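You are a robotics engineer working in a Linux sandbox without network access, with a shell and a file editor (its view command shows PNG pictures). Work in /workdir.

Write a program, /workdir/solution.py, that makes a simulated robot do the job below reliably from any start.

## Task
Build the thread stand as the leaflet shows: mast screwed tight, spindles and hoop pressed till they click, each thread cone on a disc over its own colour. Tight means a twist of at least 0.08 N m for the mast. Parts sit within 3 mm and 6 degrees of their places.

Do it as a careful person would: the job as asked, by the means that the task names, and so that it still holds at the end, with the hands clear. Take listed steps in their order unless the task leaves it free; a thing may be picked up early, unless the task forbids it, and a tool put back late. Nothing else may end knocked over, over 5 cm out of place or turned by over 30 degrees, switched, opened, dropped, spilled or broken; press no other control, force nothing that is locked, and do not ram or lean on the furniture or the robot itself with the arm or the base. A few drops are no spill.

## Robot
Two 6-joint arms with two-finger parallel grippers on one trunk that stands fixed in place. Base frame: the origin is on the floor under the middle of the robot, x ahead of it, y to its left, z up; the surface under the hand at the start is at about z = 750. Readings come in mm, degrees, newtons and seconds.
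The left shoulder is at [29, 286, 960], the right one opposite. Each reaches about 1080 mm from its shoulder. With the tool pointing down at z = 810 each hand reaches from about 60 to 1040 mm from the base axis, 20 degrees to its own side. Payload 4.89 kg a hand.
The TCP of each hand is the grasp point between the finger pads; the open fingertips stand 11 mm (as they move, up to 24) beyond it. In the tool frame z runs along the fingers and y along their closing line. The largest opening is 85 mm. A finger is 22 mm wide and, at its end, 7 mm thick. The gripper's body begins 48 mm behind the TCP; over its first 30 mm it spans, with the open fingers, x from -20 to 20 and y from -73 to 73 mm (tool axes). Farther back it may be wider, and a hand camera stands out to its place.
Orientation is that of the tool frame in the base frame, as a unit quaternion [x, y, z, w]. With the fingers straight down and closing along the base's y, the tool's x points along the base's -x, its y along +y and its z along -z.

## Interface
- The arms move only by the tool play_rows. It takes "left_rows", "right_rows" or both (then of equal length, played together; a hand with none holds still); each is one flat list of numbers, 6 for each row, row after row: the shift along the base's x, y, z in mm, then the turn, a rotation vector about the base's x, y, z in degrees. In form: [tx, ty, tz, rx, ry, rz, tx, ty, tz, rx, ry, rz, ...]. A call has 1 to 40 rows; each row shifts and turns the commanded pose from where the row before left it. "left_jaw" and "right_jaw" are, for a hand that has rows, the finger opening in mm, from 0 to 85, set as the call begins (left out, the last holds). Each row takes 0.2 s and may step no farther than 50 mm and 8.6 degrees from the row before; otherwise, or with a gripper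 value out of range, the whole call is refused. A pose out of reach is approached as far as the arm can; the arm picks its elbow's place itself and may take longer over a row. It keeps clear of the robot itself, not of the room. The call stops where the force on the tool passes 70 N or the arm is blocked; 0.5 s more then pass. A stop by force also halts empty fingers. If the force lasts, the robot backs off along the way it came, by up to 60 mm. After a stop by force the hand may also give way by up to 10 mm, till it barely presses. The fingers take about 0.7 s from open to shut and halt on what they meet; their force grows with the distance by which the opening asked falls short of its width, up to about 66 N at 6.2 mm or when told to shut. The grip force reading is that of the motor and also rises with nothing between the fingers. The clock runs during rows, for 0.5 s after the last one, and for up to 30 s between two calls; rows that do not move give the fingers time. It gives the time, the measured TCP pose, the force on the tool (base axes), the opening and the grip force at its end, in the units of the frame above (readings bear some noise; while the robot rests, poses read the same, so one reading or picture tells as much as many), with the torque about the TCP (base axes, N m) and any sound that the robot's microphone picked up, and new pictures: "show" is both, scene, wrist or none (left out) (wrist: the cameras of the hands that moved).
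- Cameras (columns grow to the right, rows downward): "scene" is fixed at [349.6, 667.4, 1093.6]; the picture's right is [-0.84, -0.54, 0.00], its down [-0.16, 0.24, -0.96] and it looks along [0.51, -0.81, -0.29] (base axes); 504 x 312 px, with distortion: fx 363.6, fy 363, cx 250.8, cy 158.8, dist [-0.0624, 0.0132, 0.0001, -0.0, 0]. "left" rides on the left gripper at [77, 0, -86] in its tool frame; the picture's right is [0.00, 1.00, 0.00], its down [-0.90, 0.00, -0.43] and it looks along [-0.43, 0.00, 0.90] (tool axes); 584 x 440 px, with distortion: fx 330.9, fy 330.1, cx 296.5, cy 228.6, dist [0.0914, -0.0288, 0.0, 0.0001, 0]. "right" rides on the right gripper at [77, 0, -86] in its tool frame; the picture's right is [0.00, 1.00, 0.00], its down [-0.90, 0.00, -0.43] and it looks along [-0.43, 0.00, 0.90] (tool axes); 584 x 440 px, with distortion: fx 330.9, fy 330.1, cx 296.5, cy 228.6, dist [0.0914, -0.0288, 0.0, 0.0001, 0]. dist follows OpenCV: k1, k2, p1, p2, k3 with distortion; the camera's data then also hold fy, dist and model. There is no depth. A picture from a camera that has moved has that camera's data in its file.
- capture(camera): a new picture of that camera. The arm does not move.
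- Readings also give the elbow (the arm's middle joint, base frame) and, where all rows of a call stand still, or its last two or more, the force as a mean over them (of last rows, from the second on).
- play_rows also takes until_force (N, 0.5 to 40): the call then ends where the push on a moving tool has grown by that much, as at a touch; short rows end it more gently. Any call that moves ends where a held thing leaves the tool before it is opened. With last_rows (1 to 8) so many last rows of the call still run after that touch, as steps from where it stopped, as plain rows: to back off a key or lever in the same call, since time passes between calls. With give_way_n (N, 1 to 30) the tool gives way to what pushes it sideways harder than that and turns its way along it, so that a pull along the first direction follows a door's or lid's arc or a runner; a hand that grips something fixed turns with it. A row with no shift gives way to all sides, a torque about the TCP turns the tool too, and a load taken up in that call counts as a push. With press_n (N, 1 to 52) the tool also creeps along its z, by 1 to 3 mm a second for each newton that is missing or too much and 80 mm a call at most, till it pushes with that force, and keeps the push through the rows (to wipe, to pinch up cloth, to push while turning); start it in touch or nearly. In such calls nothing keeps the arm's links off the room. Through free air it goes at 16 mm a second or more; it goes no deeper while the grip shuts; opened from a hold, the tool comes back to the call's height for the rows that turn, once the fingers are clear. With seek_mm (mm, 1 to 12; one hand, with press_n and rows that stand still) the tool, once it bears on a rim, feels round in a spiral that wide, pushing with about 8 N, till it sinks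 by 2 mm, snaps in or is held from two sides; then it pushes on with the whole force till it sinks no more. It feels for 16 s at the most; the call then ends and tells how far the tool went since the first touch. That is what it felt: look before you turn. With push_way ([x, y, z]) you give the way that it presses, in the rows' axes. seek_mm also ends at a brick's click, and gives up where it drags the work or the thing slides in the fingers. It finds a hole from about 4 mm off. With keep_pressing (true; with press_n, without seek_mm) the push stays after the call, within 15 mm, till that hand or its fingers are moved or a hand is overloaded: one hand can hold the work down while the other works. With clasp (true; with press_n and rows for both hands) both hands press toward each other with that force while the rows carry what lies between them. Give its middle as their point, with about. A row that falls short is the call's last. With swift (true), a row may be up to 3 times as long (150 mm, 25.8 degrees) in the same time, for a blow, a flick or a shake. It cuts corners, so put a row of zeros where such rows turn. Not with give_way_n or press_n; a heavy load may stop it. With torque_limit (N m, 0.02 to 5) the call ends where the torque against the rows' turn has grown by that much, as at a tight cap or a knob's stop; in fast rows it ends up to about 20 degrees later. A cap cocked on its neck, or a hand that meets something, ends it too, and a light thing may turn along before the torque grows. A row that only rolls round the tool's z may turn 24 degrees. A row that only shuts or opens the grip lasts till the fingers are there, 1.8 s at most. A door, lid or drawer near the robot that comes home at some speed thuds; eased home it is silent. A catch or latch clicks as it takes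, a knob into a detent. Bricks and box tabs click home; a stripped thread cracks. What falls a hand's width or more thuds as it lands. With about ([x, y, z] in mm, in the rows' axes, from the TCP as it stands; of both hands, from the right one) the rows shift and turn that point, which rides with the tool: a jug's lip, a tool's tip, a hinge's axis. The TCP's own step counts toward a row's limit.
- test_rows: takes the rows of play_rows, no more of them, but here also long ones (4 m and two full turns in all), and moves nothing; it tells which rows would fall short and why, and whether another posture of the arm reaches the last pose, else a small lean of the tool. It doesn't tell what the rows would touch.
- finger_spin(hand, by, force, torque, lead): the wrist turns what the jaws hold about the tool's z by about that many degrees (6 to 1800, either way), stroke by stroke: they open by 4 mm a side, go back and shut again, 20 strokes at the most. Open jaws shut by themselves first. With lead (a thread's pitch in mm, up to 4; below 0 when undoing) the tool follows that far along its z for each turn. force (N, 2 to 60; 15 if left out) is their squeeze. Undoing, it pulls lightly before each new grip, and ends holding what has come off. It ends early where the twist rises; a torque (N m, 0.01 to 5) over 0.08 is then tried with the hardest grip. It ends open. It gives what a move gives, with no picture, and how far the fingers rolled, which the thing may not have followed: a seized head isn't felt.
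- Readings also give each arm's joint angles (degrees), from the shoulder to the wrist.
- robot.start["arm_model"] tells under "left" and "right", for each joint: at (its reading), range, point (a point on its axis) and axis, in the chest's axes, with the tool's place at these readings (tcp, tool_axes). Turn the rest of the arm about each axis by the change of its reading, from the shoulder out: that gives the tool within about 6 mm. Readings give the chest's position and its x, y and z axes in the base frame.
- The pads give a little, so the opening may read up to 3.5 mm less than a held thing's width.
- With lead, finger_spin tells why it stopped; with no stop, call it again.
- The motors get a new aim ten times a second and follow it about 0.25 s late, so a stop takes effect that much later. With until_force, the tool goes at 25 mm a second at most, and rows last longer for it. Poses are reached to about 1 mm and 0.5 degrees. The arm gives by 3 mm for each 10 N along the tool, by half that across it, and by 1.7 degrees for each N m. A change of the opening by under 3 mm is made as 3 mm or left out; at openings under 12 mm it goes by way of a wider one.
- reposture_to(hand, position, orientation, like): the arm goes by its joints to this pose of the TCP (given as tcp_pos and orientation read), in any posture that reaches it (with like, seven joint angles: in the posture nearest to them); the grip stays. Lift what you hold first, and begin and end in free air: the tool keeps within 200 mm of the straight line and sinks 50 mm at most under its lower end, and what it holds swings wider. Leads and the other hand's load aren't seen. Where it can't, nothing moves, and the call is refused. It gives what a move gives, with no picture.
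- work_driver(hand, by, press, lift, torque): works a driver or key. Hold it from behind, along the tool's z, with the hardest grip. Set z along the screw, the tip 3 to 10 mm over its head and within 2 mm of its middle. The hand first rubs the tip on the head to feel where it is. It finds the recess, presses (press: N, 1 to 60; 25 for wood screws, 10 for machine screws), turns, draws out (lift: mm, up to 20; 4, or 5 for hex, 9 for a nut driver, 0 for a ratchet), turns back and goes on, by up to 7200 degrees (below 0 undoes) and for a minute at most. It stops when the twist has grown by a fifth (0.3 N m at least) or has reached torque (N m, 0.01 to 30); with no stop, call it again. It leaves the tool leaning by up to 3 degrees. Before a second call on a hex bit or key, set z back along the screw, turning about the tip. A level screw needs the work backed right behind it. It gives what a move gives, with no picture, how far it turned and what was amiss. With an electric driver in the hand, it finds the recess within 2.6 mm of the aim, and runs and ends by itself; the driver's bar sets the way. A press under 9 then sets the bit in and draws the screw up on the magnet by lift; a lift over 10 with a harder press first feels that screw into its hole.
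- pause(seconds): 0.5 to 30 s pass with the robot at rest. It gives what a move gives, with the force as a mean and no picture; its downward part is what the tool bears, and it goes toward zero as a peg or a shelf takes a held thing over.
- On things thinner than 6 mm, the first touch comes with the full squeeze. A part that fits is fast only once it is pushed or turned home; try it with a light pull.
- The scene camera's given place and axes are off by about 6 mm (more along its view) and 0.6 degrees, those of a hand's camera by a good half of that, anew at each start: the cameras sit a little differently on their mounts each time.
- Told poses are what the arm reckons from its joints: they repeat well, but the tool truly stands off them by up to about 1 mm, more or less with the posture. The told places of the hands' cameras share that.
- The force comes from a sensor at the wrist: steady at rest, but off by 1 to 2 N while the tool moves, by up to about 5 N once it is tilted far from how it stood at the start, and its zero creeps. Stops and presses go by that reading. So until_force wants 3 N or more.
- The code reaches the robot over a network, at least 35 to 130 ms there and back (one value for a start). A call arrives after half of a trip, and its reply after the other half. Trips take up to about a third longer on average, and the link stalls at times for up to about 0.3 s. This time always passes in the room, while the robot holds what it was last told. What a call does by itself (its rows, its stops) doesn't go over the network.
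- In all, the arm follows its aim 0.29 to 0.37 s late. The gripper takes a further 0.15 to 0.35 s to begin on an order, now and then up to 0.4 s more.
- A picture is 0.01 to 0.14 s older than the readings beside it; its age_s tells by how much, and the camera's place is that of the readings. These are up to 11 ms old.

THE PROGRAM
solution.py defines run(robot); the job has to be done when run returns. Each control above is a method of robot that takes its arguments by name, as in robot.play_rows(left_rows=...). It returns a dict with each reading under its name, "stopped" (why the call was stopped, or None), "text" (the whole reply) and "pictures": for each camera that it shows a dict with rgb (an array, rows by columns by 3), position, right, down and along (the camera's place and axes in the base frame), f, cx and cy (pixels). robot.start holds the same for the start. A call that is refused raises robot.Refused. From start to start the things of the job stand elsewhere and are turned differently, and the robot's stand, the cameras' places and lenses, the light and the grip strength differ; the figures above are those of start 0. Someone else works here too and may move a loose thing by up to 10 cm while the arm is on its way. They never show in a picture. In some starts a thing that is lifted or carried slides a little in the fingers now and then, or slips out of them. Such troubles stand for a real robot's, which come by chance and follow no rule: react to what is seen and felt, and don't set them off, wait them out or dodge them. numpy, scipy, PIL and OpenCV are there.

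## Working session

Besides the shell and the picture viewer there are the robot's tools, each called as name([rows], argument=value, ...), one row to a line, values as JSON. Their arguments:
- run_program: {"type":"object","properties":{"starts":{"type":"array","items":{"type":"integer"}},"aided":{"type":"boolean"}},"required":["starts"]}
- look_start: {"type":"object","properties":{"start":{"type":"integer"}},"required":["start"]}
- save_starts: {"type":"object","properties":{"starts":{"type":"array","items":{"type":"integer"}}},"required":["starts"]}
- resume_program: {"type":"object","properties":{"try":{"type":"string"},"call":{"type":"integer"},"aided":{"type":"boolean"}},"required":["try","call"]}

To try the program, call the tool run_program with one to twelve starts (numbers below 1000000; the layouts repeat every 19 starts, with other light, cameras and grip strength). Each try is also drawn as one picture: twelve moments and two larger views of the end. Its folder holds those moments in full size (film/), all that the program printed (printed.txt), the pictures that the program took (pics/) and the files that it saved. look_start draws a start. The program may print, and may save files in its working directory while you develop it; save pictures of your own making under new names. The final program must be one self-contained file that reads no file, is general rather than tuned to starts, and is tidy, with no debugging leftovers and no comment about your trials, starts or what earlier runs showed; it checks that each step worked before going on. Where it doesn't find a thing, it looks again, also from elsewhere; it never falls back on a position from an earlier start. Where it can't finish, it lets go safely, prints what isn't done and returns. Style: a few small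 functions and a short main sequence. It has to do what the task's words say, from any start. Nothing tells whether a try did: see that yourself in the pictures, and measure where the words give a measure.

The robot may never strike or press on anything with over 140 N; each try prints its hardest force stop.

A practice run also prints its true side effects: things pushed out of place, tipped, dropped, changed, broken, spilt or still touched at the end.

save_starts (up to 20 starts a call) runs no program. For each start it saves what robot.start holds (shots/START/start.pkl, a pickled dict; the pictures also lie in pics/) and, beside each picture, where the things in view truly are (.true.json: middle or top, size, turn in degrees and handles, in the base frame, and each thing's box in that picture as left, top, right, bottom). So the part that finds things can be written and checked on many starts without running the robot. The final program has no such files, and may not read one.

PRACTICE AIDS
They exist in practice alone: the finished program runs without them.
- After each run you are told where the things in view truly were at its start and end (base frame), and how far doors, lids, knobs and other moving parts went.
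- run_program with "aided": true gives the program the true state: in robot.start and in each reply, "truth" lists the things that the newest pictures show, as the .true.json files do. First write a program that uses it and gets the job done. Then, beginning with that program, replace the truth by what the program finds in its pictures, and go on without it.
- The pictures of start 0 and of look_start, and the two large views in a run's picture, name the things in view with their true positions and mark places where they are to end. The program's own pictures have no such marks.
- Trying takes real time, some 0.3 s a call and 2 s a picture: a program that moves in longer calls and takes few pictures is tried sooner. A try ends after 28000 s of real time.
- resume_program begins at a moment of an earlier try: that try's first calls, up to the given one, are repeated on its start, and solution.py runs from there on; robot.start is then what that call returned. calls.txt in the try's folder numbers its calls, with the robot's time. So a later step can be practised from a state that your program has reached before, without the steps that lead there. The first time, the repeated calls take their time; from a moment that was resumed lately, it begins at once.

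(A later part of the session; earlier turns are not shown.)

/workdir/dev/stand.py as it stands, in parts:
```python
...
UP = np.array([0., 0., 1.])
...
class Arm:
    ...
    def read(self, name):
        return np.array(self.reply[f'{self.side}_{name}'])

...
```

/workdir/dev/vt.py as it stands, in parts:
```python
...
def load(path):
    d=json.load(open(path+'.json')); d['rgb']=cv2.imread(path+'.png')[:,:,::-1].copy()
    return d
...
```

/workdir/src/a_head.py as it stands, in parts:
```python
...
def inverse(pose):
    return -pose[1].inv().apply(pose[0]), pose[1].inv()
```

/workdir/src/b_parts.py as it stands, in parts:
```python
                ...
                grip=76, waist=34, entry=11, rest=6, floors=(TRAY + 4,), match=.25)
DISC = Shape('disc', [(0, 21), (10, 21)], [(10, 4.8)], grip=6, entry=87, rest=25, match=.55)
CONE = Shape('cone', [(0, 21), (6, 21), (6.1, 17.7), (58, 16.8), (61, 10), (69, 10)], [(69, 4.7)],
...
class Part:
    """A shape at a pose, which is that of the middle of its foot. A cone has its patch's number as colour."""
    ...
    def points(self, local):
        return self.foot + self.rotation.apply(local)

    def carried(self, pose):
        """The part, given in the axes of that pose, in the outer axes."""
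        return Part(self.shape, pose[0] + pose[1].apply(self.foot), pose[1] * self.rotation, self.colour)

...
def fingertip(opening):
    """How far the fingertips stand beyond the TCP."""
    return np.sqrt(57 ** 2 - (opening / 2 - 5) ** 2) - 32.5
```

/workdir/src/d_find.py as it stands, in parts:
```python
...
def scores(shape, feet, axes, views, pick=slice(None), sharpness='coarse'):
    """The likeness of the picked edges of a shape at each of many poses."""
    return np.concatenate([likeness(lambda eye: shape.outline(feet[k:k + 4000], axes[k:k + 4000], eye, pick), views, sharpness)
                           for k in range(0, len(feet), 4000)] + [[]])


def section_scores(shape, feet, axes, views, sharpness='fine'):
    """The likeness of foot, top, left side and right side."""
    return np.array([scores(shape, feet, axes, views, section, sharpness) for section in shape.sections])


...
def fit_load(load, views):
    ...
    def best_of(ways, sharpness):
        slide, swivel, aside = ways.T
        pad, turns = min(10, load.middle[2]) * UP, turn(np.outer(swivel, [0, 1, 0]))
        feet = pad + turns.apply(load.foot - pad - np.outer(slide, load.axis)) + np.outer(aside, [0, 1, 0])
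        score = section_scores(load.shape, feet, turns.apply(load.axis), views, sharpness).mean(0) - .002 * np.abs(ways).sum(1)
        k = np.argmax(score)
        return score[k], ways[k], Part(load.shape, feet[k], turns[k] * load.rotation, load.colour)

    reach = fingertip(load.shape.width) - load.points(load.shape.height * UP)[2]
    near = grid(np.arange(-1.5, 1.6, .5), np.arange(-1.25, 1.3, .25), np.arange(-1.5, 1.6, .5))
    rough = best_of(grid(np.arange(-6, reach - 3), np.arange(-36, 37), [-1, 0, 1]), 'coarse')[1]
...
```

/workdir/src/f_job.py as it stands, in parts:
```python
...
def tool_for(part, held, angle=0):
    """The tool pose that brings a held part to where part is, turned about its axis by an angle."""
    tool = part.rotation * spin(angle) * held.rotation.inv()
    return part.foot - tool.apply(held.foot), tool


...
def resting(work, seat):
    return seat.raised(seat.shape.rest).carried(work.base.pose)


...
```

```bash
cd /workdir; cat src/f_job.py
```

```text
# ---------------------------------------------------------------- knowing where things are

CAMERA, SIGHT = np.array([77, 0, -86]), unit(np.array([-.43, 0, .9]))
COUNTS = {MAST: 1, SPINDLE: 6, DISC: 6, CONE: 6, HOOP: 1}


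class Work:
    """The arms, the base, the parts mounted on it (in its axes) and the loose parts.

    bounds are the lowest and highest x and y of the job's things as first seen. blocked are tool poses
    that the hand could not get to, and ghosts are parts that a closer look did not bear out.
    """

    def __init__(self, robot):
        self.arms = [Arm(robot, 'right'), Arm(robot, 'left')]
        self.busy, self.base, self.bounds = self.arms[0], None, None
        self.mounted, self.loose, self.blocked, self.ghosts = [], [], [], []

    def parts(self):
        return [part.carried(self.base.pose) for part in self.mounted] + self.loose

    def missing(self, shape):
        return COUNTS[shape] - sum(part.shape is shape for part in self.mounted + self.loose)

    def other(self, arm):
        return self.arms[arm is self.arms[0]]

    def nearest_arm(self, place):
        return min(self.arms, key=lambda arm: np.linalg.norm(arm.shoulder - place))

    def cloud(self, without=None):
        """Points on the things that a hand has to keep clear of."""
        if self.base is None:
            return np.zeros((1, 3))
        sockets = [self.base.points(circle(socket + 27 * UP, 10, 8)[0]) for socket in SOCKETS]
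        return np.vstack(sockets + [part.cloud() for part in [self.base] + self.parts() if part is not without])

    def park(self, arm):
        place = np.array([500, arm.shoulder[1], 1080])
        if np.linalg.norm(arm.pose[0] - place) > 10:
            arm.travel((place, pointing(0)), self.cloud())

    def go(self, arm, pose, jaw=None):
        """Takes a hand to a pose. The other gets out of its way, unless it holds something out."""
        other = self.other(arm)
        if not other.load:
            self.park(other)
        self.busy = arm
        arm.travel(pose, np.vstack([self.cloud(), other.cloud()]), jaw)

    def view(self, arm, target, heading, pitch, distance):
        """A picture of a place from a heading, pitch degrees off the vertical."""
        tool = pointing(heading, pitch - 25.5)
        self.go(arm, arm.within_reach((target - tool.apply(CAMERA + distance * SIGHT), tool)), None if arm.load else 85)
        return arm.look()

    def views(self, arm, centre):
        target = np.array([centre[0] + 30, centre[1], 790])
        return [self.view(arm, target, *way) for way in ((-45, 35, 370), (0, 18, 390), (45, 35, 370))]


def seek_base(work, arm):
    """Looks for the base from one place after another; it keeps the turn that its colours give it."""
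    like = work.base.rotation if work.base else Rot.identity()
    first = work.base.foot if work.base else np.array([780, 0, TABLE])
    for shift, heading in (((0, 0), 0), ((0, 120), 30), ((0, -120), -30), ((130, 0), 0), ((-130, 0), 0)):
        view = work.view(arm, first + [*shift, 0], heading, 28, 440)
        base = find_base(view, like)
        if base and arm.colours is None:
            return base
        if base:
            for part in work.mounted:
                view.hide(part.carried(base.pose).cloud())
            return max((base.turned(angle) for angle in range(0, 360, 60)),
                       key=lambda base: (tint(patch_colours(base, [view])) * tint(arm.colours)).sum())
    raise Trouble('the base is nowhere to be seen')


def measure_base(work, arm):
    """Finds the base, and calibrates the arm's camera on it from all round."""
    base = seek_base(work, arm)
    views = [work.view(arm, base.foot + 10 * level(heading), heading, pitch, distance)
             for heading, pitch, distance in ((-90, 25.5, 350), (-20, 45, 400), (20, 10, 330), (90, 25.5, 350))]
    base, mount = calibrate(base, views)
    if not all(is_seen(base, [view]) for view in views):
        raise Trouble('the base cannot be measured')
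    work.base, arm.mount, arm.colours = base, mount, patch_colours(base, views)


def check_base(work, arm, view):
    """Fits the base anew in a picture; False if it is no longer where it was."""
    for part in [part.carried(work.base.pose) for part in work.mounted] + ([arm.held] if arm.load else []):
        view.hide(part.cloud())
    base = refine(work.base, [view], freedom(3, 3, 1, 0, 0, 1), (6, 4, 2.5, 1.5))
    if is_seen(base, [view]):
        work.base = base
    return work.base is base


def search(work, shapes, place):
    """Looks at a place, and then at others ever farther off, till all loose parts of these shapes are known."""
    others = work.base.foot + grid([-100, 120], [-440, -220, 0, 220, 440], [0])
    for centre in [place, *sorted(others, key=lambda other: np.linalg.norm(other - place))]:
        if not any(map(work.missing, shapes)):
            return
        arm = work.nearest_arm(centre)
        views = work.views(arm, centre)
        for shape in filter(work.missing, shapes):
            work.loose += find_parts(shape, views, centre, work.missing(shape), work.parts() + work.ghosts, arm.colours)
    work.ghosts = []


def survey(work):
    """Finds the parts on both sides of the base."""
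    search(work, [DISC, CONE], work.base.foot + [-60, 235, 0])
    search(work, [MAST, SPINDLE, HOOP], work.base.foot + [-60, -225, 0])
    work.bounds = work.cloud()[:, :2].min(0), work.cloud()[:, :2].max(0)


def is_on(work, seat, views):
    """Whether the pictures show the part on its seat, or resting just above it."""
    parts = [seat.raised(height).carried(work.base.pose) for height in (0, seat.shape.rest * (seat.shape is not DISC))]
    return any(is_seen(refine(part, views, freedom(1, 1, 1, 1, 1, 0)), views, .7) for part in parts)


# ---------------------------------------------------------------- choosing grasps

def tool_for(part, held, angle=0):
    """The tool pose that brings a held part to where part is, turned about its axis by an angle."""
    tool = part.rotation * spin(angle) * held.rotation.inv()
    return part.foot - tool.apply(held.foot), tool


def overhang(work, places, tools, opening):
    """How far the low parts of the hand stand out beyond the job's things, where there may be others."""
    x, y, z = np.moveaxis(places[..., None] + tools.as_matrix() @ lattice(hand_boxes(opening)).T, 1, 0)
    low, high = work.bounds
    beyond = np.max([x - high[0] - 25, y - high[1] + 10, low[1] - y + 10, 0 * x], 0)
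    return np.minimum(beyond, np.maximum(TABLE + 140 - z, 0) * 2).max(1)


def awkwardness(work, arm, poses, opening, cloud, rise):
    """For each pose a cost that is infinite if it, or the way up from it, is out of reach or has no room."""
    places, tools = poses
    cost = np.abs(heading_of(tools)) / 60 + lean(-tools.apply(UP)) / 8 + overhang(work, places, tools, opening) / 2
    for place, tool in work.blocked:
        apart = np.min([(tools * (tool * spin(flip)).inv()).magnitude() for flip in (0, 180)], 0)
        cost += 40 * np.exp(-(apart / .6) ** 2) * (np.linalg.norm(places - place, axis=1) < 50)
    able = arm.reaches(places, tools) & arm.reaches(places + rise * UP, tools)
    if able.any():
        room = arm.room(places[able], tools[able], opening, cloud)
        cost[able] += np.where(room > 1, 2 * np.maximum(12 - room, 0), np.inf)
    return np.where(able, cost, np.inf)


def best_grasp(work, arm, part, tilt, cloud):
    """The cost of the best grasp with the fingers tilted so much to the part's axis, and the part in that grasp."""
    shape = part.shape
    tools = swing(part.axis) * pointing(np.degrees(np.arctan2(*part.axis[1::-1])) + np.arange(0, 360, 15), tilt)
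    fingers, tip = tools.apply(UP), fingertip(shape.width)
    grip = shape.waist if abs(tilt) == 90 else shape.grip
    places = part.foot + grip * part.axis - (tip - min(12, grip - 1)) * fingers
    tips = grid([-11, 11], [-shape.width / 2 - 9, shape.width / 2 + 9], [tip])
    sunk = part.cloud()[:, 2].min() + 1 - places[:, 2] - (tools.as_matrix()[:, 2] @ tips.T).min(1)
    shallow = np.maximum(sunk, 0) / np.maximum(-fingers[:, 2], .1)
    places -= shallow[:, None] * fingers
    cost = np.where(shallow < min(12, grip - 1) - 1, shallow, np.inf)
    cost += awkwardness(work, arm, (places, tools), shape.width + PLAY, cloud, 50)
    best = np.argmin(cost)
    return cost[best], part.carried(inverse((places[best], tools[best])))


def best_placing(work, arm, held, goal, cloud, opening=None):
    """The cost of the best way to bring a held part to a goal, and the tool's pose for it."""
    places, tools = tool_for(goal, held, np.arange(0., 360, held.shape.period))
    opening = held.shape.width + PLAY if opening is None else opening
    cost = awkwardness(work, arm, (places, tools), opening, cloud, held.shape.entry + 25)
    best = np.argmin(cost)
    return cost[best], (places[best], tools[best])


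def resting(work, seat):
    return seat.raised(seat.shape.rest).carried(work.base.pose)


def held_out(work, arm, shape):
    """Where an arm holds a part out for the other to take it by its top."""
    axis = unit(np.array([0, -arm.sign, 1.]))
    return Part(shape, [work.base.foot[0] - 60, 0, 1020] - axis * shape.height / 2, swing(axis))


def plan(work, part, seat):
    """The arm and the grasp that suit best to take a part, and whether it is then handed over; or None."""
    cloud, best = work.cloud(without=part), (np.inf, None)
    tilts = (90, -90) * bool(part.shape.waist and lean(part.axis) > 25) + (0, 8, -8, 16, -16, 25, -25, 35, -35, 45, -45)
    for tilt, arm in itertools.product(tilts, work.arms):
        by_side = abs(tilt) == 90
        cost = (10 if by_side else abs(tilt) / 2) + 10 * (arm is not work.nearest_arm(part.foot))
        if cost < best[0]:
            grasping, held = best_grasp(work, arm, part, tilt, cloud)
            cost += grasping
        if cost < best[0]:
            cost += best_placing(work, arm, held, held_out(work, arm, part.shape) if by_side else resting(work, seat), cloud)[0]
            best = min(best, (cost, (arm, held, by_side)), key=lambda option: option[0])
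    return best[1]


# ---------------------------------------------------------------- taking and placing

def recheck(work, part, view, radius):
    """The part as a close picture shows it, within a radius of where it was."""
    feet = np.c_[spots_round(part.foot, radius, 1), np.full(len(spots_round(part.foot, radius, 1)), part.foot[2])]
    score = scores(part.shape, feet, np.tile(part.axis, (len(feet), 1)), [view]) - .01 * np.linalg.norm(feet - part.foot, axis=1)
    seen = refine(Part(part.shape, feet[np.argmax(score)], part.rotation, part.colour), [view], freedom(2, 2, 0, 0, 0, 0), (2.5, 1.5))
    if not is_seen(seen, [view], .8):
        work.ghosts += [part] * int(lean(part.axis) > 45)
        raise Trouble(f'the {part.shape.name} is not where it was')
    return seen


def take(work, arm, part, held):
    """Grips a loose part as planned and lifts it."""
    work.go(arm, backed(tool_for(part, held), 70), part.shape.width + PLAY)
    work.loose.remove(part)
    part = recheck(work, part, arm.look(), 9)
    pose = tool_for(part, held)
    arm.follow([backed(pose, 62), pose], 4.5, until_force=5)
    if np.linalg.norm(arm.pose[0] - pose[0]) > (9 if lean(part.axis) > 70 else 3):
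        work.blocked.append(pose)
        raise Trouble(f'the hand met something on its way to the {part.shape.name}')
    arm.grip(recheck(work, part, arm.look(), 3).carried(inverse(arm.pose)))
    arm.move(raised(arm.pose, 44), step=20)


def has_slid(arm, view):
    return fit_load(arm.load, [view.riding()])[1] > .12


def measure_load(work, arm):
    """Finds out how the load sits in the fingers, from pictures against several backgrounds."""
    views = []
    for height in (50, 80, 110):
        work.go(arm, arm.within_reach(raised(arm.origin, height)))
        views.append(arm.look().riding())
    arm.load = fit_load(arm.load, views)[0]


def hand_over(work, giver):
    """Passes a part that is held by its side to the other hand, which takes it by its top."""
    taker, shape = work.other(giver), giver.load.shape
    work.go(giver, best_placing(work, giver, giver.load, held_out(work, giver, shape), work.cloud())[1])
    cost, held = best_grasp(work, taker, giver.held, 0, np.vstack([work.cloud(), giver.cloud()]))
    work.go(taker, backed(tool_for(giver.held, held), 110), shape.width + PLAY)
    if cost == np.inf or taker.feel(tool_for(giver.held, held)):
        raise Trouble(f'the {shape.name} cannot be handed over')
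    taker.grip(held)
    giver.let_go(110)
    measure_load(work, taker)
    return taker


def fetch(work, seat):
    """Takes up a part for a seat, one that stands near if there is a choice, and gives the arm that holds it."""
    parts = [part for part in work.loose if part.shape is seat.shape and part.colour == seat.colour]
    for part in sorted(parts, key=lambda part: part.foot[0] + 20 * lean(part.axis)):
        choice = plan(work, part, seat)
        if choice:
            arm, held, by_side = choice
            take(work, arm, part, held)
            if by_side:
                return hand_over(work, arm)
            if has_slid(arm, arm.look()):
                measure_load(work, arm)
            return arm
    raise Trouble(f'there is no {seat.shape.name} to be had')


def hover(work, arm, seat, is_measured):
    """Brings the load just over its seat, checks load and base, and gives the tool pose at which it will rest."""
    shape = seat.shape
    cost, pose = best_placing(work, arm, arm.load, resting(work, seat), work.cloud())
    if cost == np.inf:
        raise Trouble(f'there is no room to put the {shape.name} on')
    work.go(arm, raised(pose, shape.entry - shape.rest + 20))
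    view, expected = arm.look(), resting(work, seat)
    if not is_measured and has_slid(arm, view):
        raise Trouble(f'the {shape.name} has slid in the fingers')
    if not check_base(work, arm, view):
        work.base = seek_base(work, arm)
        raise Trouble('the base has moved')
    seen = resting(work, seat)
    pose = tool_for(seen, expected.carried(inverse(pose)))
    return pose


def thread_bites(arm):
    """Gives the mast a part of a turn and tries it with a light pull."""
    about = (arm.held.foot - arm.pose[0]).tolist()
    arm.play([[0, 0, -1, 0, 0, 0]] + [[0, 0, -.03, 0, 0, -8]] * 15 + [[0] * 6] * 2, about=about)
    return arm.feel(raised(arm.pose, 7), step=1.5, force=9)


def lower(arm, rest):
    """Lowers the load from just over its seat till it rests there; True if it is on."""
    shape, unloaded = arm.load.shape, arm.read('ft_force')
    above = shape.entry - shape.rest
    arm.move(raised(rest, above + 9), raised(rest, above + 8))
    for _ in range(3):
        touched = arm.feel(raised(rest, -6), step=3 if above < 20 else 4.5)
        height = arm.pose[0][2] - rest[0][2]
        arm.relax(unloaded)
        if not 10 < height < above - 10:
            break
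        rest = np.r_[arm.pose[0][:2], rest[0][2]], rest[1]
    if shape is MAST:
        return touched and thread_bites(arm)
    if shape is SPINDLE:
        report = touched and arm.press(.45 * float(arm.read('finger_force')), seek_mm=4)
        return arm.clicked or touched and arm.pose[0][2] - rest[0][2] < min(height, 5) - 2 + 5 * (height < 2.5)
    return height < (5 if shape is HOOP else 10) and (touched or shape is DISC)


def put_on(work, arm, seat):
    """Sets the load on its seat and lets go. Where that fails it measures the load and tries a little to each side."""
    for attempt, shift in enumerate([0, 0, *circle(0, 1.5, 4)[0]]):
        try:
            if attempt:
                measure_load(work, arm)
            rest = hover(work, arm, seat, attempt > 0)
            unloaded, arm.clicked = arm.read('ft_force'), False
            if lower(arm, (rest[0] + shift, rest[1])):
                arm.relax(unloaded)
                work.mounted.append(seat)
                return arm.let_go()
            arm.move(raised(arm.pose, seat.shape.entry + 15))
        except Trouble as trouble:
            if not arm.load:
                raise
            print(f'Trying again: {trouble}.')
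    raise Trouble(f'the {seat.shape.name} does not go on')


def press_home(work, arm, seat):
    """Presses on a part's top with shut fingers till it clicks."""
    pusher = Part(DISC, (fingertip(0) + seat.shape.height) * UP, pointing(0).inv())
    cost, pose = best_placing(work, arm, pusher, resting(work, seat).raised(4), work.cloud(), 0)
    work.go(arm, raised(pose, 20), 0)
    arm.feel(raised(pose, -seat.shape.rest - 8), step=3)
    for force in (30, 41, 52):
        if not arm.clicked:
            arm.press(force)
    arm.move(raised(arm.pose, 30))
    if not arm.clicked:
        raise Trouble(f'the {seat.shape.name} does not click')


def screw_tight(work, arm, seat):
    """Takes the mast from straight above and turns it till it is tight."""
    pose = resting(work, seat).foot + 160 * UP, pointing(0)
    work.go(arm, raised(pose, 70), MAST.width + PLAY)
    for _ in range(0 if arm.feel(pose) else 6):
        arm.reply = arm.robot.finger_spin(hand=arm.side, by=1800, force=20, torque=.13, lead=1.25)
        if 'torque' in (arm.reply['stopped'] or ''):
            return arm.let_go()
        if arm.opening < 5:
            break
    raise Trouble('the mast does not get tight')


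def mount(work, seat):
    """Brings a part to its seat, unless it is there already, and makes it fast."""
    if seat not in work.mounted:
        put_on(work, fetch(work, seat), seat)
    arm = work.busy
    if seat.shape is MAST:
        screw_tight(work, arm, seat)
    elif seat.shape in (SPINDLE, HOOP):
        if not arm.clicked:
            press_home(work, arm, seat)
    elif not is_on(work, seat, [arm.look()]):
        raise Trouble(f'the {seat.shape.name} is not to be seen on its spindle')


def draw_base_near(work):
    """Slides the base toward the robot by its boss till both hands can work on it from straight above."""
    for _ in range(3):
        base = work.base
        way = max(base.foot[0] - arm.shoulder[0] - np.sqrt(800 ** 2 - (base.foot[1] - arm.shoulder[1]) ** 2) for arm in work.arms)
        if way < 12:
            return
        arm = work.nearest_arm(base.foot)
        poses = [(base.foot + (41 + tilt / 5) * UP - tilt / 4 * level(-60 * arm.sign), pointing(-60 * arm.sign, tilt)) for tilt in range(0, 25, 4)]
        pose = next((pose for pose in poses if arm.reaches(*raised(pose, 20))), poses[-1])
        work.go(arm, backed(pose, 70), BASE.width + PLAY)
        if check_base(work, arm, arm.look()) and not arm.feel(pose):
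            arm.jaw(BASE.width - 8)
            arm.move((pose[0] - [way, 0, 0], pose[1]), step=12)
            work.base = base.moved(np.r_[-way, 0, 0, 0, 0, 0])
        arm.let_go()
        work.base = seek_base(work, arm)


# ---------------------------------------------------------------- the job

def seats(work):
    """The seats in the base's axes, in the leaflet's order. The hoop's spokes point at red and every second patch."""
    red = int(np.argmax(tint(work.arms[0].colours) @ [1, -1, -1]))
    tipped = {part.colour: lean(part.axis) for part in work.loose}
    ring = [Part(shape, socket + height * UP) for shape, height in ((SPINDLE, 16), (DISC, 31)) for socket in SOCKETS]
    cones = [Part(CONE, SOCKETS[k] + 41 * UP, colour=k) for k in sorted(range(6), key=lambda k: tipped.get(k, 180))]
    return [Part(MAST, 28 * UP), *ring, *cones, Part(HOOP, 198 * UP, spin(60. * red))]


def free_hands(work):
    """Sets down what a hand holds where it was taken, and draws the hands back."""
    for arm in sorted(work.arms, key=lambda arm: bool(arm.load)):
        if arm.load:
            work.go(arm, raised(arm.origin, 50))
            arm.feel(raised(arm.origin, -2))
        if arm.load or arm is work.busy:
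            arm.let_go()


def take_stock(work, seat):
    """After a mishap: finds the base, sees whether the seat is taken, and finds the loose parts of its shape anew."""
    place = work.busy.pose[0] * [1, 1, 0] + TABLE * UP
    arm = work.nearest_arm(work.base.foot)
    work.base = seek_base(work, arm)
    work.mounted = [part for part in work.mounted if part is not seat]
    work.mounted += [seat] * int(is_on(work, seat, work.views(arm, work.base.foot - [30, 0, 0])))
    work.loose = [part for part in work.loose if part.shape is not seat.shape or np.linalg.norm(part.foot - place) > 150]
    search(work, [seat.shape], place)


def insist(work, step, *args):
    """Does a step; where it goes wrong, clears up and does it again."""
    for attempt in range(8):
        try:
            if attempt:
                free_hands(work)
            if attempt and step is mount:
                take_stock(work, *args)
            return step(work, *args)
        except Trouble as trouble:
            print(f'Trying again: {trouble}.')
    raise Trouble('it went wrong too often')


def run(robot):
    work, todo = Work(robot), None
    try:
        for arm in work.arms:
            insist(work, measure_base, arm)
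        insist(work, survey)
        insist(work, draw_base_near)
        todo = seats(work)
        while todo:
            insist(work, mount, todo[0])
            todo.pop(0)
    except (Trouble, robot.Refused) as trouble:
        print(f'Stopped: {trouble}. Not mounted: {", ".join(seat.shape.name for seat in todo) if todo else "everything"}.')
    free_hands(work)
    for arm in work.arms:
        work.park(arm)
```

```bash
cd /workdir; cat dev/harness.py; cat dev/stub.py; cat dev/build.sh; ls dev; ls runs | tail -30
```

```text
"""dev only: runs stand.py with a log of calls and of what the functions found"""
import sys, time, traceback, pickle, json, numpy as np
import stand as S
np.set_printoptions(precision=1,suppress=True,linewidth=200,floatmode='fixed')
LOG=open('log.txt','w'); STATE={'truth':[],'n':0,'t':0}
def say(*a): print(*a,file=LOG,flush=True)
def P(p):
    if p is None: return 'None'
    e=''
    T=[t for t in STATE['truth'] if p.shape.name in t['name'].split()[-1]]
    if T:
        c=p.middle if p.shape is not S.BASE else p.foot+[0,0,18]
        d=min((c-t['centre'] for t in T),key=np.linalg.norm); e=' err%s'%d
    return '%s%s%s l%.0f h%.0f%s'%(p.shape.name,'' if p.colour is None else p.colour,p.foot,S.lean(p.axis),S.heading_of(p.rotation*S.pointing(0)),e)
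class Bot:
    def __init__(s,r): s.r=r; s.start=r.start; s.Refused=r.Refused; STATE['truth']=r.start.get('truth',[]); STATE['last']=r.start
    def __getattr__(s,name):
        def call(**kw):
            r=out=getattr(s.r,name)(**kw); STATE['n']+=1
            if name=='capture': r={**STATE['last'],**r,'text':''}
            STATE['t']=r['clock']; STATE['last']=r
            if r.get('truth'): STATE['truth']=r['truth']
            h=kw.get('hand') or kw.get('camera') or ('left' if 'left_rows' in kw else 'right')
            if h=='scene': return r
            opts={k.split('_',1)[1] if k.startswith(h) else k:(len(v)//6 if k.endswith('rows') else round(v,1) if isinstance(v,float) else v) for k,v in kw.items() if k not in('hand','camera','about','push_way')}
            lines=[l[:120] for l in r['text'].split('\n') if l and not l.startswith(('left_','right_','chest','clock','truth','pictures','left joints','right joints')) and 'joints allow' not in l and 'stops so far' not in l]
            R=S.Rot.from_quat(r[h+'_orientation'])
            if name!='capture': say('  #%d t%.0f %s %s'%(STATE['n'],r['clock'],h[0],name[:4]),' '.join('%s=%s'%x for x in opts.items()),np.array(r[h+'_tcp_pos']),'h%.0f l%.0f'%(S.heading_of(R),S.lean(-R.apply(S.UP))),'F',np.array(r[h+'_ft_force']),'Mz',r[h+'_moment'][2],'w',r[h+'_grip_width'],r[h+'_finger_force'],lines or '')
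            if name=='capture':
                say('  #%d picture'%STATE['n']); json.dump({'tcp':r[h+'_tcp_pos'],'q':r[h+'_orientation'],'w':r[h+'_grip_width'],'truth':r.get('truth',[]),'mount':[a.mount.tolist() for a in STATE['work'].arms if a.side==h][0]},open('c%03d.json'%STATE['n'],'w'))
            return out
        return call
def spy(name,show):
    f=getattr(S,name,None)
    if f is None: return
    def g(*a,**k):
        t=time.process_time(); out=f(*a,**k); t=time.process_time()-t
        try: say(name,show(out,*a),'(%.1fs)'%t if t>.5 else '')
        except Exception as e: say(name,'?',repr(e))
        return out
    setattr(S,name,g)
def run(robot,main=None):
    W=S.Work.__init__
    def init(s,r): W(s,r); STATE['work']=s
    S.Work.__init__=init
    L=lambda p,vs:' m%.2f'%S.likeness(p.outline,vs)
    spy('find_base',lambda o,v,*a:P(o)+(L(o,[v]) if o else ''))
    spy('calibrate',lambda o,b,vs:P(o[0])+' '+str(np.round(o[1],2).tolist())+''.join(L(o[0],[v]) for v in vs))
    spy('find_parts',lambda o,sh,vs,c,n,*a:'%s %d/%d\n     '%(sh.name,len(o),n)+'\n     '.join(P(p)+L(p,vs) for p in o))
    spy('plan',lambda o,w,p,g:P(p)+' -> '+('None' if o is None else o[0].side+' held '+str(o[1].foot)+' t%.0f'%(180-S.lean(o[1].axis))+' side'*o[2]))
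    spy('recheck',lambda o,w,p,v,r:P(o)+' d%s'%(o.foot-p.foot)[:2]+L(o,[v]))
    spy('fit_load',lambda o,l,vs:'n%d gain %.2f d%s sw%.1f '%(len(vs),o[1],o[0].foot-l.foot,(o[0].rotation*l.rotation.inv()).as_rotvec(degrees=True)[1])+str(np.round(S.section_scores(l.shape,o[0].foot[None],o[0].axis[None],vs)[:,0],2).tolist())+' '+P(o[0].carried(vs[-1].pose)))
    spy('check_base',lambda o,w,a,v:str(o)+' '+P(w.base)+L(w.base,[v]))
    spy('hover',lambda o,*a:'rest %s'%o[0])
    spy('thread_bites',lambda o,*a:o)
    spy('lower',lambda o,*a:o)
    spy('is_on',lambda o,*a:o)
    seen=S.is_seen
    def is_seen(p,vs,*a):
        o=seen(p,vs,*a); who=sys._getframe(1).f_code.co_name; up=sys._getframe(2).f_code.co_name
        if up=='is_on' or (not o and who in('recheck','check_base','<genexpr>') and up!='detect'): say('is_seen',o,P(p),L(p,vs),np.round(S.section_scores(p.shape,p.foot[None],p.axis[None],vs)[:,0],2).tolist())
        return o
    S.is_seen=is_seen
    def loud(*a):
        say('PRINT',*a); print('t%.0f'%STATE['t'],*a)
    S.print=loud
    t=time.time()
    try: (main or S.run)(Bot(robot))
    except Exception: say(traceback.format_exc()); print(traceback.format_exc()[-300:])
    say('END real %.0f cpu %.0f sim %.0f'%(time.time()-t,time.process_time(),STATE['t']))
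import sys; sys.path.insert(0,'/workdir/dev')
from harness import run
cd /workdir/src && cat $(ls [a-z]_*.py) > /workdir/dev/stand.py
__pycache__
arm0.py
build.sh
fit0.py
harness.py
lg
m1.py
m2.py
m3.py
m4.py
m5.py
m6.py
m7.py
m8.py
m9.py
mock.py
py
sheet.py
stand.py
stub.py
t1.py
t2.py
t3.py
tr
tv.py
v
vt.py
008_start0
009_start0
010_start20
010_start21
010_start23
010_start26
010_start32
010_start37
011_start19
011_start22
011_start25
012_start19
012_start22
012_start25
013_start19
013_start22
013_start25
013_start27
013_start28
013_start30
014_start39
014_start40
014_start41
014_start42
014_start43
014_start45
014_start47
014_start51
015_start40
016_start47
```

```bash
cd /workdir; cat dev/m7.py dev/m8.py dev/m9.py dev/tv.py; cat dev/mock.py; cat dev/v
```

```text
from tv import *
import re,copy,pickle
SH={'mast':MAST,'spindle':SPINDLE,'disc':DISC,'cone':CONE,'hoop':HOOP}
def riding(v):
    w=copy.copy(v); p,R=v.pose; w.eye=R.inv().apply(v.eye-p); w.matrix=R.as_matrix().T@v.matrix; return w
def carries():
    out=[]
    for f in sorted(glob.glob('/workdir/runs/01[34]*/log.txt')):
        run=f.split('/')[-2]; L=open(f).read().split('\n'); n=None; cur=None
        for l in L:
            m=re.search(r'#(\d+) picture',l)
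            if m: n=int(m.group(1))
            m=re.match(r'recheck ([a-z]+)\d?\[(.*?)\] l(\d+) h(-?\d+)',l)
            if m: cur=dict(run=run,name=m.group(1),foot=np.array(m.group(2).split(),float),lean=int(m.group(3)),h=float(m.group(4)),n0=n,pics=[])
            if l.startswith('check_load') and cur is not None:
                cur['pics'].append(n)
                if len(cur['pics'])==1 and cur['lean']==0: out.append(cur)
    return out
def load_of(c):
    j=json.load(open('/workdir/runs/%s/c%03d.json'%(c['run'],c['n0']))); pose=np.array(j['tcp']),Rot.from_quat(j['q'])
    h=Part(SH[c['name']],c['foot'],spin(c['h'])).carried(inverse(pose)); return h.moved(np.r_[0,-h.middle[1],0,0,0,0])
if __name__=='__main__':
    from collections import Counter
    print(Counter((c['name'],len(c['pics'])) for c in carries()))
from m7 import *
def run(c,V,load):
    out={}
    def S_(ways,sharp):
        slide,swivel,aside=ways.T; pad,turns=min(10,load.middle[2])*UP,turn(np.outer(swivel,[0,1,0]))
        feet=pad+turns.apply(load.foot-pad-np.outer(slide,load.axis))+np.outer(aside,[0,1,0]); A=turns.apply(load.axis)
        return np.array([[scores(load.shape,feet,A,[v],p,sharp) for p in load.shape.sections[:2]+[slice(None)]] for v in V],np.float16),feet-load.foot
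    reach=fingertip(load.shape.width)-load.points(load.shape.height*UP)[2]
    g=grid(np.arange(-4,reach-3),np.arange(-30,30.1,.5),np.arange(-1.4,1.5,.7))
    return (g,*S_(g,sys.argv[1]))
res={}
for c in carries():
    if c['name'] in sys.argv[2:]: res[c['run'][-2:],c['n0'],c['name']]=run(c,[riding(cap(c['run'],n)) for n in c['pics'][:2]],load_of(c))
pickle.dump(res,open('/workdir/tmp/r_%s.pkl'%sys.argv[2],'wb'))
import pickle,sys,numpy as np
res={}
for n in sys.argv[1:]: res.update(pickle.load(open('/workdir/tmp/r_%s.pkl'%n,'rb')))
for name in sorted({k[2] for k in res}):
  for w in ((0,0,1),(1,1,2),(1,1,1)):
    G=[];E=[]
    for k,(g,S,d) in res.items():
        if k[2]!=name or k[0]=='28': continue
        s=np.tensordot(np.float32(S),np.array(w)/sum(w),(1,0))-.003*np.abs(g[:,:2]).sum(1); near=(np.abs(g[:,0])<2.1)&(np.abs(g[:,1])<1.6)
        G+=[x.max()-x[near].max() for x in s]
        if len(s)==2: b=np.argmax(s.sum(0)); E.append((np.abs(d[b,0]),abs(d[b,2]),abs(g[b,1])))
    E=np.array(E or [[0,0,0]]); print(name,w,'gain top',np.sort(G)[::-1][:5].round(2),'of',len(G),'| x',np.sort(E[:,0])[::-1][:4].round(1),'z',np.sort(E[:,1])[::-1][:3].round(1),'sw',np.sort(E[:,2])[::-1][:3])
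k=[k for k in res if k[0]=='28'][0]; g,S,d=res[k]
for w in ((0,0,1),(1,1,2),(1,1,1)):
    s=np.tensordot(np.float32(S),np.array(w)/sum(w),(1,0))[0]-.003*np.abs(g[:,:2]).sum(1); near=(np.abs(g[:,0])<2.1)&(np.abs(g[:,1])<1.6); print(w,g[np.argmax(s)],s.max(),s[near].max())
import sys; sys.path.insert(0,'/workdir/dev')
import json, glob, time, os, numpy as np, cv2
import stand as S
from stand import *
np.set_printoptions(precision=2,suppress=True,linewidth=170)
def pic(path):
    d=json.load(open(path+'.json')); d['rgb']=cv2.imread(path+'.png')[:,:,::-1].copy()
    for k in ('position','right','down','along'): d[k]=np.array(d[k])
    return d
def cap(run,n,mount=None):
    """the view of capture call n of a run"""
    run=glob.glob('/workdir/runs/'+run+'*')[0] if not run.startswith('/') else run
    cs=sorted(glob.glob(run+'/c[0-9]*.json'),key=lambda f:int(os.path.basename(f)[1:-5])); ps=sorted([p for p in glob.glob(run+'/pics/*.png') if not os.path.basename(p).startswith('000')],key=lambda f:int(os.path.basename(f).split('_')[0]))
    f=run+'/c%03d.json'%n; c=json.load(open(f)); d=pic(ps[cs.index(f)][:-4]); pose=(np.array(c['tcp']),Rot.from_quat(c['q']))
    v=View(d,pose,min(max(c['w'],0),85),np.array(c['mount']) if mount is None else mount); v.pose=pose; v.truth=c['truth']; v.w=c['w']
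    return v
def draw(v,parts=(),sc=2,box=None,mask=False,crop=None):
    im=np.clip(v.image*1.25,0,255)
    if mask: im[v.free<.5]=im[v.free<.5]*.7+[70,0,0]
    im=cv2.resize(im.astype(np.uint8),None,fx=sc,fy=sc,interpolation=cv2.INTER_CUBIC); U=[]
    for p in parts:
        P,T,s=p.outline(v.eye) if hasattr(p,'outline') else p
        uv=(v.project(P[s])+.5)*sc-.5; U.append(uv)
        for q in uv:
            if np.abs(q).max()<1e4: cv2.circle(im,(int(round(q[0]*8)),int(round(q[1]*8))),8,(0,255,255),-1,cv2.LINE_AA,3)
    if crop: x0,y0,x1,y1=[int(c*sc) for c in crop]; return im[y0:y1,x0:x1]
    if box and U:
        uv=np.vstack(U); lo=np.maximum(uv.min(0)-box,0).astype(int); hi=np.maximum(uv.max(0)+box,lo+2).astype(int); im=im[lo[1]:hi[1],lo[0]:hi[0]]
    return im
def tile(ims,cols=None):
    cols=cols or len(ims); h=max(i.shape[0] for i in ims); w=max(i.shape[1] for i in ims)
    ims=[cv2.copyMakeBorder(i,0,h-i.shape[0],0,w-i.shape[1],0) if i.size else np.zeros((h,w,3),np.uint8) for i in ims]
    while len(ims)%cols: ims.append(np.zeros_like(ims[0]))
    return np.vstack([np.hstack(ims[i:i+cols]) for i in range(0,len(ims),cols)])
def save(im,n='a'): cv2.imwrite('/workdir/tmp/%s.png'%n,np.ascontiguousarray(im[:,:,::-1]))
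"""dev only: a kinematic stand-in for the robot, to catch plain errors offline. usage: mock.py layout [drop-at-nth-carry] [seed]"""
import sys,os,json,pickle,glob; sys.path.insert(0,'/workdir/dev')
lay=int(sys.argv[1]); DROP=int(sys.argv[2]) if len(sys.argv)>2 else -1; SEED=int(sys.argv[3]) if len(sys.argv)>3 else 0
os.makedirs('/workdir/tmp/m%d_%d_%d'%(lay,DROP,SEED),exist_ok=True); os.chdir('/workdir/tmp/m%d_%d_%d'%(lay,DROP,SEED))
import numpy as np, cv2, harness; cv2.setNumThreads(1)
from stand import *
rng=np.random.default_rng(SEED)
NAMES=['green','cream','red','blue','purple','yellow']; COL=[(45,110,55),(200,190,165),(165,40,40),(35,80,165),(100,45,135),(190,160,35)]
class Mock:
    class Refused(Exception): pass
    def __init__(s):
        st=pickle.load(open('/workdir/shots/%d/start.pkl'%lay,'rb')); T={}
        for f in glob.glob('/workdir/shots/%d/pics/*.true.json'%lay):
            d=json.load(open(f)); d=d if isinstance(d,list) else [v for v in d.values() if isinstance(v,list)][0]
            for t in d: T[t['name'],tuple(t['centre'])]=t
        s.parts=[]
        for t in T.values():
            c=np.array(t['centre'])
            if 'base' in t['name']: s.base=Part(BASE,[*c[:2],750],spin(t['yaw']))
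            elif 'spindle' in t['name']: s.parts+=[Part(SPINDLE,[c[0]+d,c[1],762]) for d in (0,55)]
            else:
                sh=DISC if 'disc' in t['name'] else CONE; ax=UP
                if t['tilt']: ax=turn(t['tilt']*level((185. if t['tilt']>80 else 170. if sh is CONE or c[1]>250 else 0.)+(180 if t['tilt']>80 else 0))).apply(UP)
                s.parts.append(Part(sh,c-ax*sh.height/2,swing(ax),None if sh is DISC else NAMES.index(t['name'].split()[0])))
        m=np.mean([p.foot for p in s.parts if p.shape is SPINDLE],0); l=np.median([p.foot for p in s.parts if p.shape in(DISC,CONE)],0)
        s.parts+=[Part(MAST,[m[0]+92.5,m[1],758]),Part(HOOP,[m[0]-150+rng.uniform(-20,20),m[1]+rng.uniform(-80,85),758],spin(rng.uniform(0,120)))]
        s.trays=[(m[0]-200,m[0]+125,m[1]-95,m[1]+95),(l[0]-150,l[0]+150,l[1]-100,l[1]+100)]
        s.p={h:np.array(st[h+'_tcp_pos'],float) for h in('left','right')}; s.R={h:Rot.from_quat(st[h+'_orientation']) for h in s.p}; s.w={h:85. for h in s.p}; s.ask=dict(s.w)
        s.held={h:None for h in s.p}; s.t=0; s.on=[]; s.carries=0; s.st=st; s.minroom=99
        s.start={**st,**s.reply()}; s.arm={h:Arm(s,h) for h in s.p}
    def all(s): return s.parts+[p.carried(s.base.pose) for p in s.on]+[p.carried((s.p[h],s.R[h])) for h,p in s.held.items() if p and p.shape is not BASE]
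    def reply(s,stopped=None,text=''):
        r={'clock':s.t,'stopped':stopped,'text':text+('stopped: '+stopped if stopped else '')}
        for h in s.p: r.update({h+'_tcp_pos':s.p[h].round(1).tolist(),h+'_orientation':s.R[h].as_quat().tolist(),h+'_ft_force':[0,0,0],h+'_moment':[0,0,0],h+'_grip_width':s.w[h],h+'_finger_force':50. if s.held[h] else 0})
        return r
    def seat(s,p):
        l=p.carried(inverse(s.base.pose)); z={MAST:36,HOOP:199.5,SPINDLE:22,DISC:31,CONE:41}.get(p.shape)
        for c in ([np.zeros(3)] if p.shape in(MAST,HOOP) else SOCKETS):
            if np.hypot(*(l.foot-c)[:2])<2.5 and lean(l.axis)<8: return Part(p.shape,c+z*UP,spin(heading_of(l.rotation*pointing(0))),p.colour)
    def floor(s,p):
        return 764.5 if np.hypot(*(p.middle-s.base.foot)[:2])<100 else 758 if any(a<p.middle[0]<b and c<p.middle[1]<d for a,b,c,d in s.trays) else 750
    def jaw(s,h,w):
        pose=s.p[h],s.R[h]; s.ask[h]=w
        if s.held[h] and w>s.w[h]:
            p=s.held[h].carried(pose); s.held[h]=None
            if any(s.held.values()): pass
            elif p.shape is BASE: s.base=Part(BASE,[*p.foot[:2],750],spin(heading_of(p.rotation*pointing(0))))
            elif s.seat(p): s.on.append(s.seat(p))
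            else: s.parts.append(p.moved(np.r_[0,0,s.floor(p)-p.cloud()[:,2].min(),0,0,0]) if p.shape is not SPINDLE or lean(p.axis)>20 else p); harness.say('MOCK set down',harness.P(p))
        elif not s.held[h] and w<s.w[h]:
            for p in s.parts+[s.base]+[q.carried((s.p[k],s.R[k])) for k,q in s.held.items() if q]:
                l=p.carried(inverse(pose)); q=l.points(np.outer(np.arange(15 if p is s.base else 0,p.shape.height+.1),UP))
                ok=(np.abs(q[:,0])<11)&(np.abs(q[:,1])<s.w[h]/2)&(q[:,2]<fingertip(p.shape.width))&(q[:,2]>-12)
                if ok.sum()>2 and w<p.shape.width<s.w[h]:
                    s.held[h]=l.moved(np.r_[0,-q[ok,1].mean(),0,0,0,0]); s.w[h]=float(p.shape.width)
                    if p is not s.base: s.parts=[x for x in s.parts if x is not p]; s.carries+=1; s.dropat=rng.uniform(1,6)+s.t if s.carries==DROP else 1e9
                    return
        if not s.held[h]: s.w[h]=w
    def play_rows(s,seek_mm=None,until_force=None,press_n=None,about=None,push_way=None,torque_limit=None,**kw):
        h='left' if 'left_rows' in kw else 'right'; rows=np.reshape(kw[h+'_rows'],(-1,6))
        if len(rows)>40 or np.linalg.norm(rows[:,:3],axis=1).max()>50 or np.linalg.norm(rows[:,3:],axis=1).max()>8.6: raise s.Refused('rows')
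        if h+'_jaw' in kw: s.jaw(h,kw[h+'_jaw'])
        s.t+=.5
        if press_n: return s.reply(text='heard: snap' if press_n>20 else '')
        a=None if about is None else s.R[h].inv().apply(about)
        for r in rows:
            s.t+=.2; R=turn(r[3:])*s.R[h]; p=s.p[h]+r[:3]
            if a is not None: p=p+s.R[h].apply(a)-R.apply(a)
            st=np.linalg.norm(s.arm[h].wrist(p,R)[0]-s.arm[h].shoulder)
            if st>815: return s.reply('out of reach')
            c=s.held[h] and s.held[h].carried((p,R))
            if c and c.shape is not BASE and until_force:
                low=(s.seat(c).foot[2]+750-c.foot[2]) if s.seat(c) else s.floor(c)-c.cloud()[:,2].min()
                if r[2]<0 and low>0: s.p[h]=p+low*UP; return s.reply('touch')
                if r[2]>0 and c.shape is MAST and s.seat(c): return s.reply('touch')
            s.p[h],s.R[h]=p,R
            if c and c.shape is BASE: s.base=c
            if c and c.shape is not BASE and s.t>s.dropat and not s.seat(c):
                s.held[h]=None; s.w[h]=s.ask[h]; ax=UP if c.shape in(DISC,HOOP) else level(rng.uniform(0,360))
                q=Part(c.shape,c.middle-ax*c.shape.height/2+[*rng.normal(0,25,2),0],swing(ax),c.colour); q=q.moved(np.r_[0,0,s.floor(q)-q.cloud()[:,2].min(),0,0,0]); s.parts.append(q)
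                harness.say('MOCK dropped',harness.P(q),q.axis); return s.reply('the held thing left the tool')
            cl=np.vstack([x.cloud() for x in s.parts+[q.carried(s.base.pose) for q in s.on]])
            room=s.arm[h].room(p[None],Rot.concatenate([R]),s.w[h],cl)[0]
            if room<1.5 and s.w[h]>0: harness.say('MOCK room',room)
        return s.reply()
    def finger_spin(s,hand,**kw):
        s.on=[p if p.shape is not MAST else Part(MAST,28*UP) for p in s.on]; s.w[hand]=24.; return s.reply('the twist at the wrist rose to the torque asked for')
    def capture(s,camera):
        h=camera; R=s.R[h]; al=unit(np.array([-.43,0,.903])); ax=R.apply([[0,1,0],np.cross(al,[0,1,0]),al]); eye=s.p[h]+R.apply([77,0,-86])
        im=np.zeros((880,1168,3),np.uint8); im[:]=(125,120,140)
        def poly(P,c):
            q=(P-eye)@ax.T
            if q[:,2].min()>10: cv2.fillConvexPoly(im,cv2.convexHull(np.int32(((q[:,:2]/q[:,2:]*331+[292,220]+.5)*2-.5)*16)),c,cv2.LINE_8,4)
        for a,b,c,d in s.trays:
            for x,y in grid(np.linspace(a,b,6)[:-1],np.linspace(c,d,6)[:-1]): poly(grid([x,x+(b-a)/5],[y,y+(d-c)/5],[758]),(160,125,80))
        def solid(p,cols):
            pr=p.shape.profile; segs=list(enumerate(zip(pr,pr[1:]))); hh=(eye-p.foot)@p.axis
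            for k,((z0,r0),(z1,r1)) in sorted(segs,key=lambda e:-abs((e[1][0][0]+e[1][1][0])/2-hh)):
                if z1-z0<.5: continue
                A,B=(p.points(circle(z*UP,r,48)[0]) for z,r in((z0,r0),(z1,r1))); c=np.array(cols[min(k,len(cols)-1)],float)
                poly(np.vstack([A,B]),(c*.8).tolist()); poly(B if hh>z1 else A if hh<z0 else A[:1],c.tolist())
                if p.shape is BASE and k==0:
                    for (P,_),c in zip(PATCHES,COL): poly(p.points(P),c)
            if p.shape in(DISC,CONE) and hh>p.shape.height: poly(p.points(circle(p.shape.height*UP,4.7,24)[0]),(10,10,10))
        solid(s.base,[(60,66,72),0,(150,150,150)])
        for p in sorted(s.all(),key=lambda p:(p.shape is not DISC,-np.linalg.norm(p.middle-eye))):
            if p.shape is HOOP:
                I,O=(p.points(circle(4.2*UP,r,48)[0]) for r in(62.2,65.4))
                for k in range(48): poly(np.array([I[k],I[k-1],O[k],O[k-1]]),(190,190,190))
                for a in(0.,120.,240.): poly(p.points(spin(a).apply(grid([10,63],[-1.8,1.8],[4.2]))),(190,190,190))
            solid(p,{DISC:[(45,45,48)],HOOP:[(45,45,48)],CONE:[(200,200,200),0,COL[p.colour or 0],COL[p.colour or 0],(200,200,200)]}.get(p.shape,[(115,110,105)]))
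        for b in hand_boxes(s.w[h])[:8]: poly(s.p[h]+R.apply(lattice([b])),(30,30,30))
        im=np.clip(cv2.resize(im,(584,440),interpolation=cv2.INTER_AREA)+rng.normal(0,2,(440,584,3)),0,255).astype(np.uint8)
        if os.environ.get('PICS'): cv2.imwrite('%03d.png'%(harness.STATE['n']+1),im[:,:,::-1])
        return {'pictures':{h:dict(rgb=im,position=eye+ax.T@[1,-2,4],right=ax[0],down=ax[1],along=ax[2],f=331,fy=331,cx=292,cy=220,dist=np.zeros(5))}}
m=Mock(); n=len(m.parts); harness.run(m)
ok=len(m.on)==20 and all(np.linalg.norm(p.foot[:2]-SOCKETS[p.colour][:2])<1 for p in m.on if p.shape is CONE)
print('layout',lay,DROP,SEED,'parts',n,'mounted',len(m.on),'OK' if ok else 'FAIL','sim %.0f'%m.t,'tight',sum('MOCK room' in l for l in open('log.txt')))
#!/usr/bin/env python3
# v RUN|path pattern [nth] [before] [after] [width]: log context
import sys,re,glob,os
f=sys.argv[1]; f=f if os.path.exists(f) else sorted(glob.glob('/workdir/runs/'+f+'/log.txt'))[-1]
L=open(f).read().split('\n'); a=[int(x) for x in sys.argv[3:]]+[0,7,0,170][len(sys.argv)-3:]
k=[i for i,l in enumerate(L) if re.search(sys.argv[2],l)][a[0]]
for l in L[max(k-a[1],0):k+1+a[2]]:
    l=re.sub(r' +',' ',l).replace(' play ',' ').replace('the force on the tool changed by as much as was asked','touch').replace('until_force','uf').replace(' (left hand)','').replace(' (right hand)','')
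    l=re.sub(r'; the commanded pose is now the measured one','',l); l=re.sub(r' Mz \S+','',l).replace('[ ','[').replace('stopped in row','row')
    if l.endswith('picture'): print(l.split()[0],end=' '); continue
    print(l[:a[3]])
```

View /workdir/start0/pics/000_scene.png

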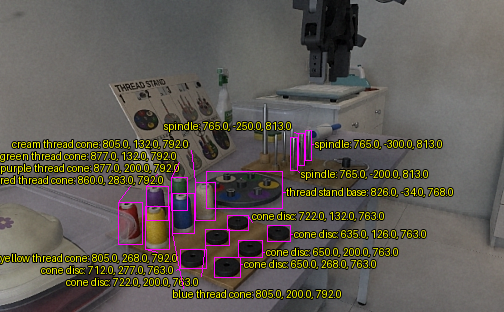

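```bash
cd /workdir; python3 - <<'E'
import re
def sub(f,a,b):
    s=open(f).read(); assert s.count(a)==1,(f,a,s.count(a)); open(f,'w').write(s.replace(a,b))
sub('src/b_parts.py','entry=87, rest=25','entry=87, rest=28')
sub('src/d_find.py','''        score = section_scores(load.shape, feet, turns.apply(load.axis), views, sharpness).mean(0) - .002 * np.abs(ways).sum(1)
''','''        score = sum(weight * scores(shape, feet, turns.apply(load.axis), views, pick, sharpness)
                    for pick, weight in ((shape.sections[0], .25), (shape.sections[1], .25), (slice(None), .5)))
        score -= .003 * np.abs(ways) @ [1, 1 + 30 / shape.height, 1]
''')
sub('src/d_find.py','''Part(load.shape, feet[k], turns[k] * load.rotation, load.colour)

    reach = fingertip(load.shape.width) - load.points(load.shape.height * UP)[2]
''','''Part(shape, feet[k], turns[k] * load.rotation, load.colour)

    shape = load.shape
    reach = fingertip(shape.width) - load.points(shape.height * UP)[2]
''')
sub('src/f_job.py','''    seen = resting(work, seat)
    pose = tool_for(seen, expected.carried(inverse(pose)))
    return pose
''','''    return tool_for(resting(work, seat), expected.carried(inverse(pose)))
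''')
sub('dev/harness.py','l[:120]','l[:260]')
E
sh dev/build.sh; cat dev/py; (time dev/py dev/mock.py 0) 2>&1 | tail -8; cat solution.py
```

```text
#!/bin/sh
export OMP_NUM_THREADS=1
PYTHONPATH=$PYTHONPATH:/workdir/dev exec python3 "$@"
layout 0 -1 0 parts 20 mounted 20 OK sim 642 tight 9

real	1m17.546s
user	1m14.469s
sys	0m2.931s
import sys; sys.path.insert(0,'/workdir/dev')
from harness import run
```

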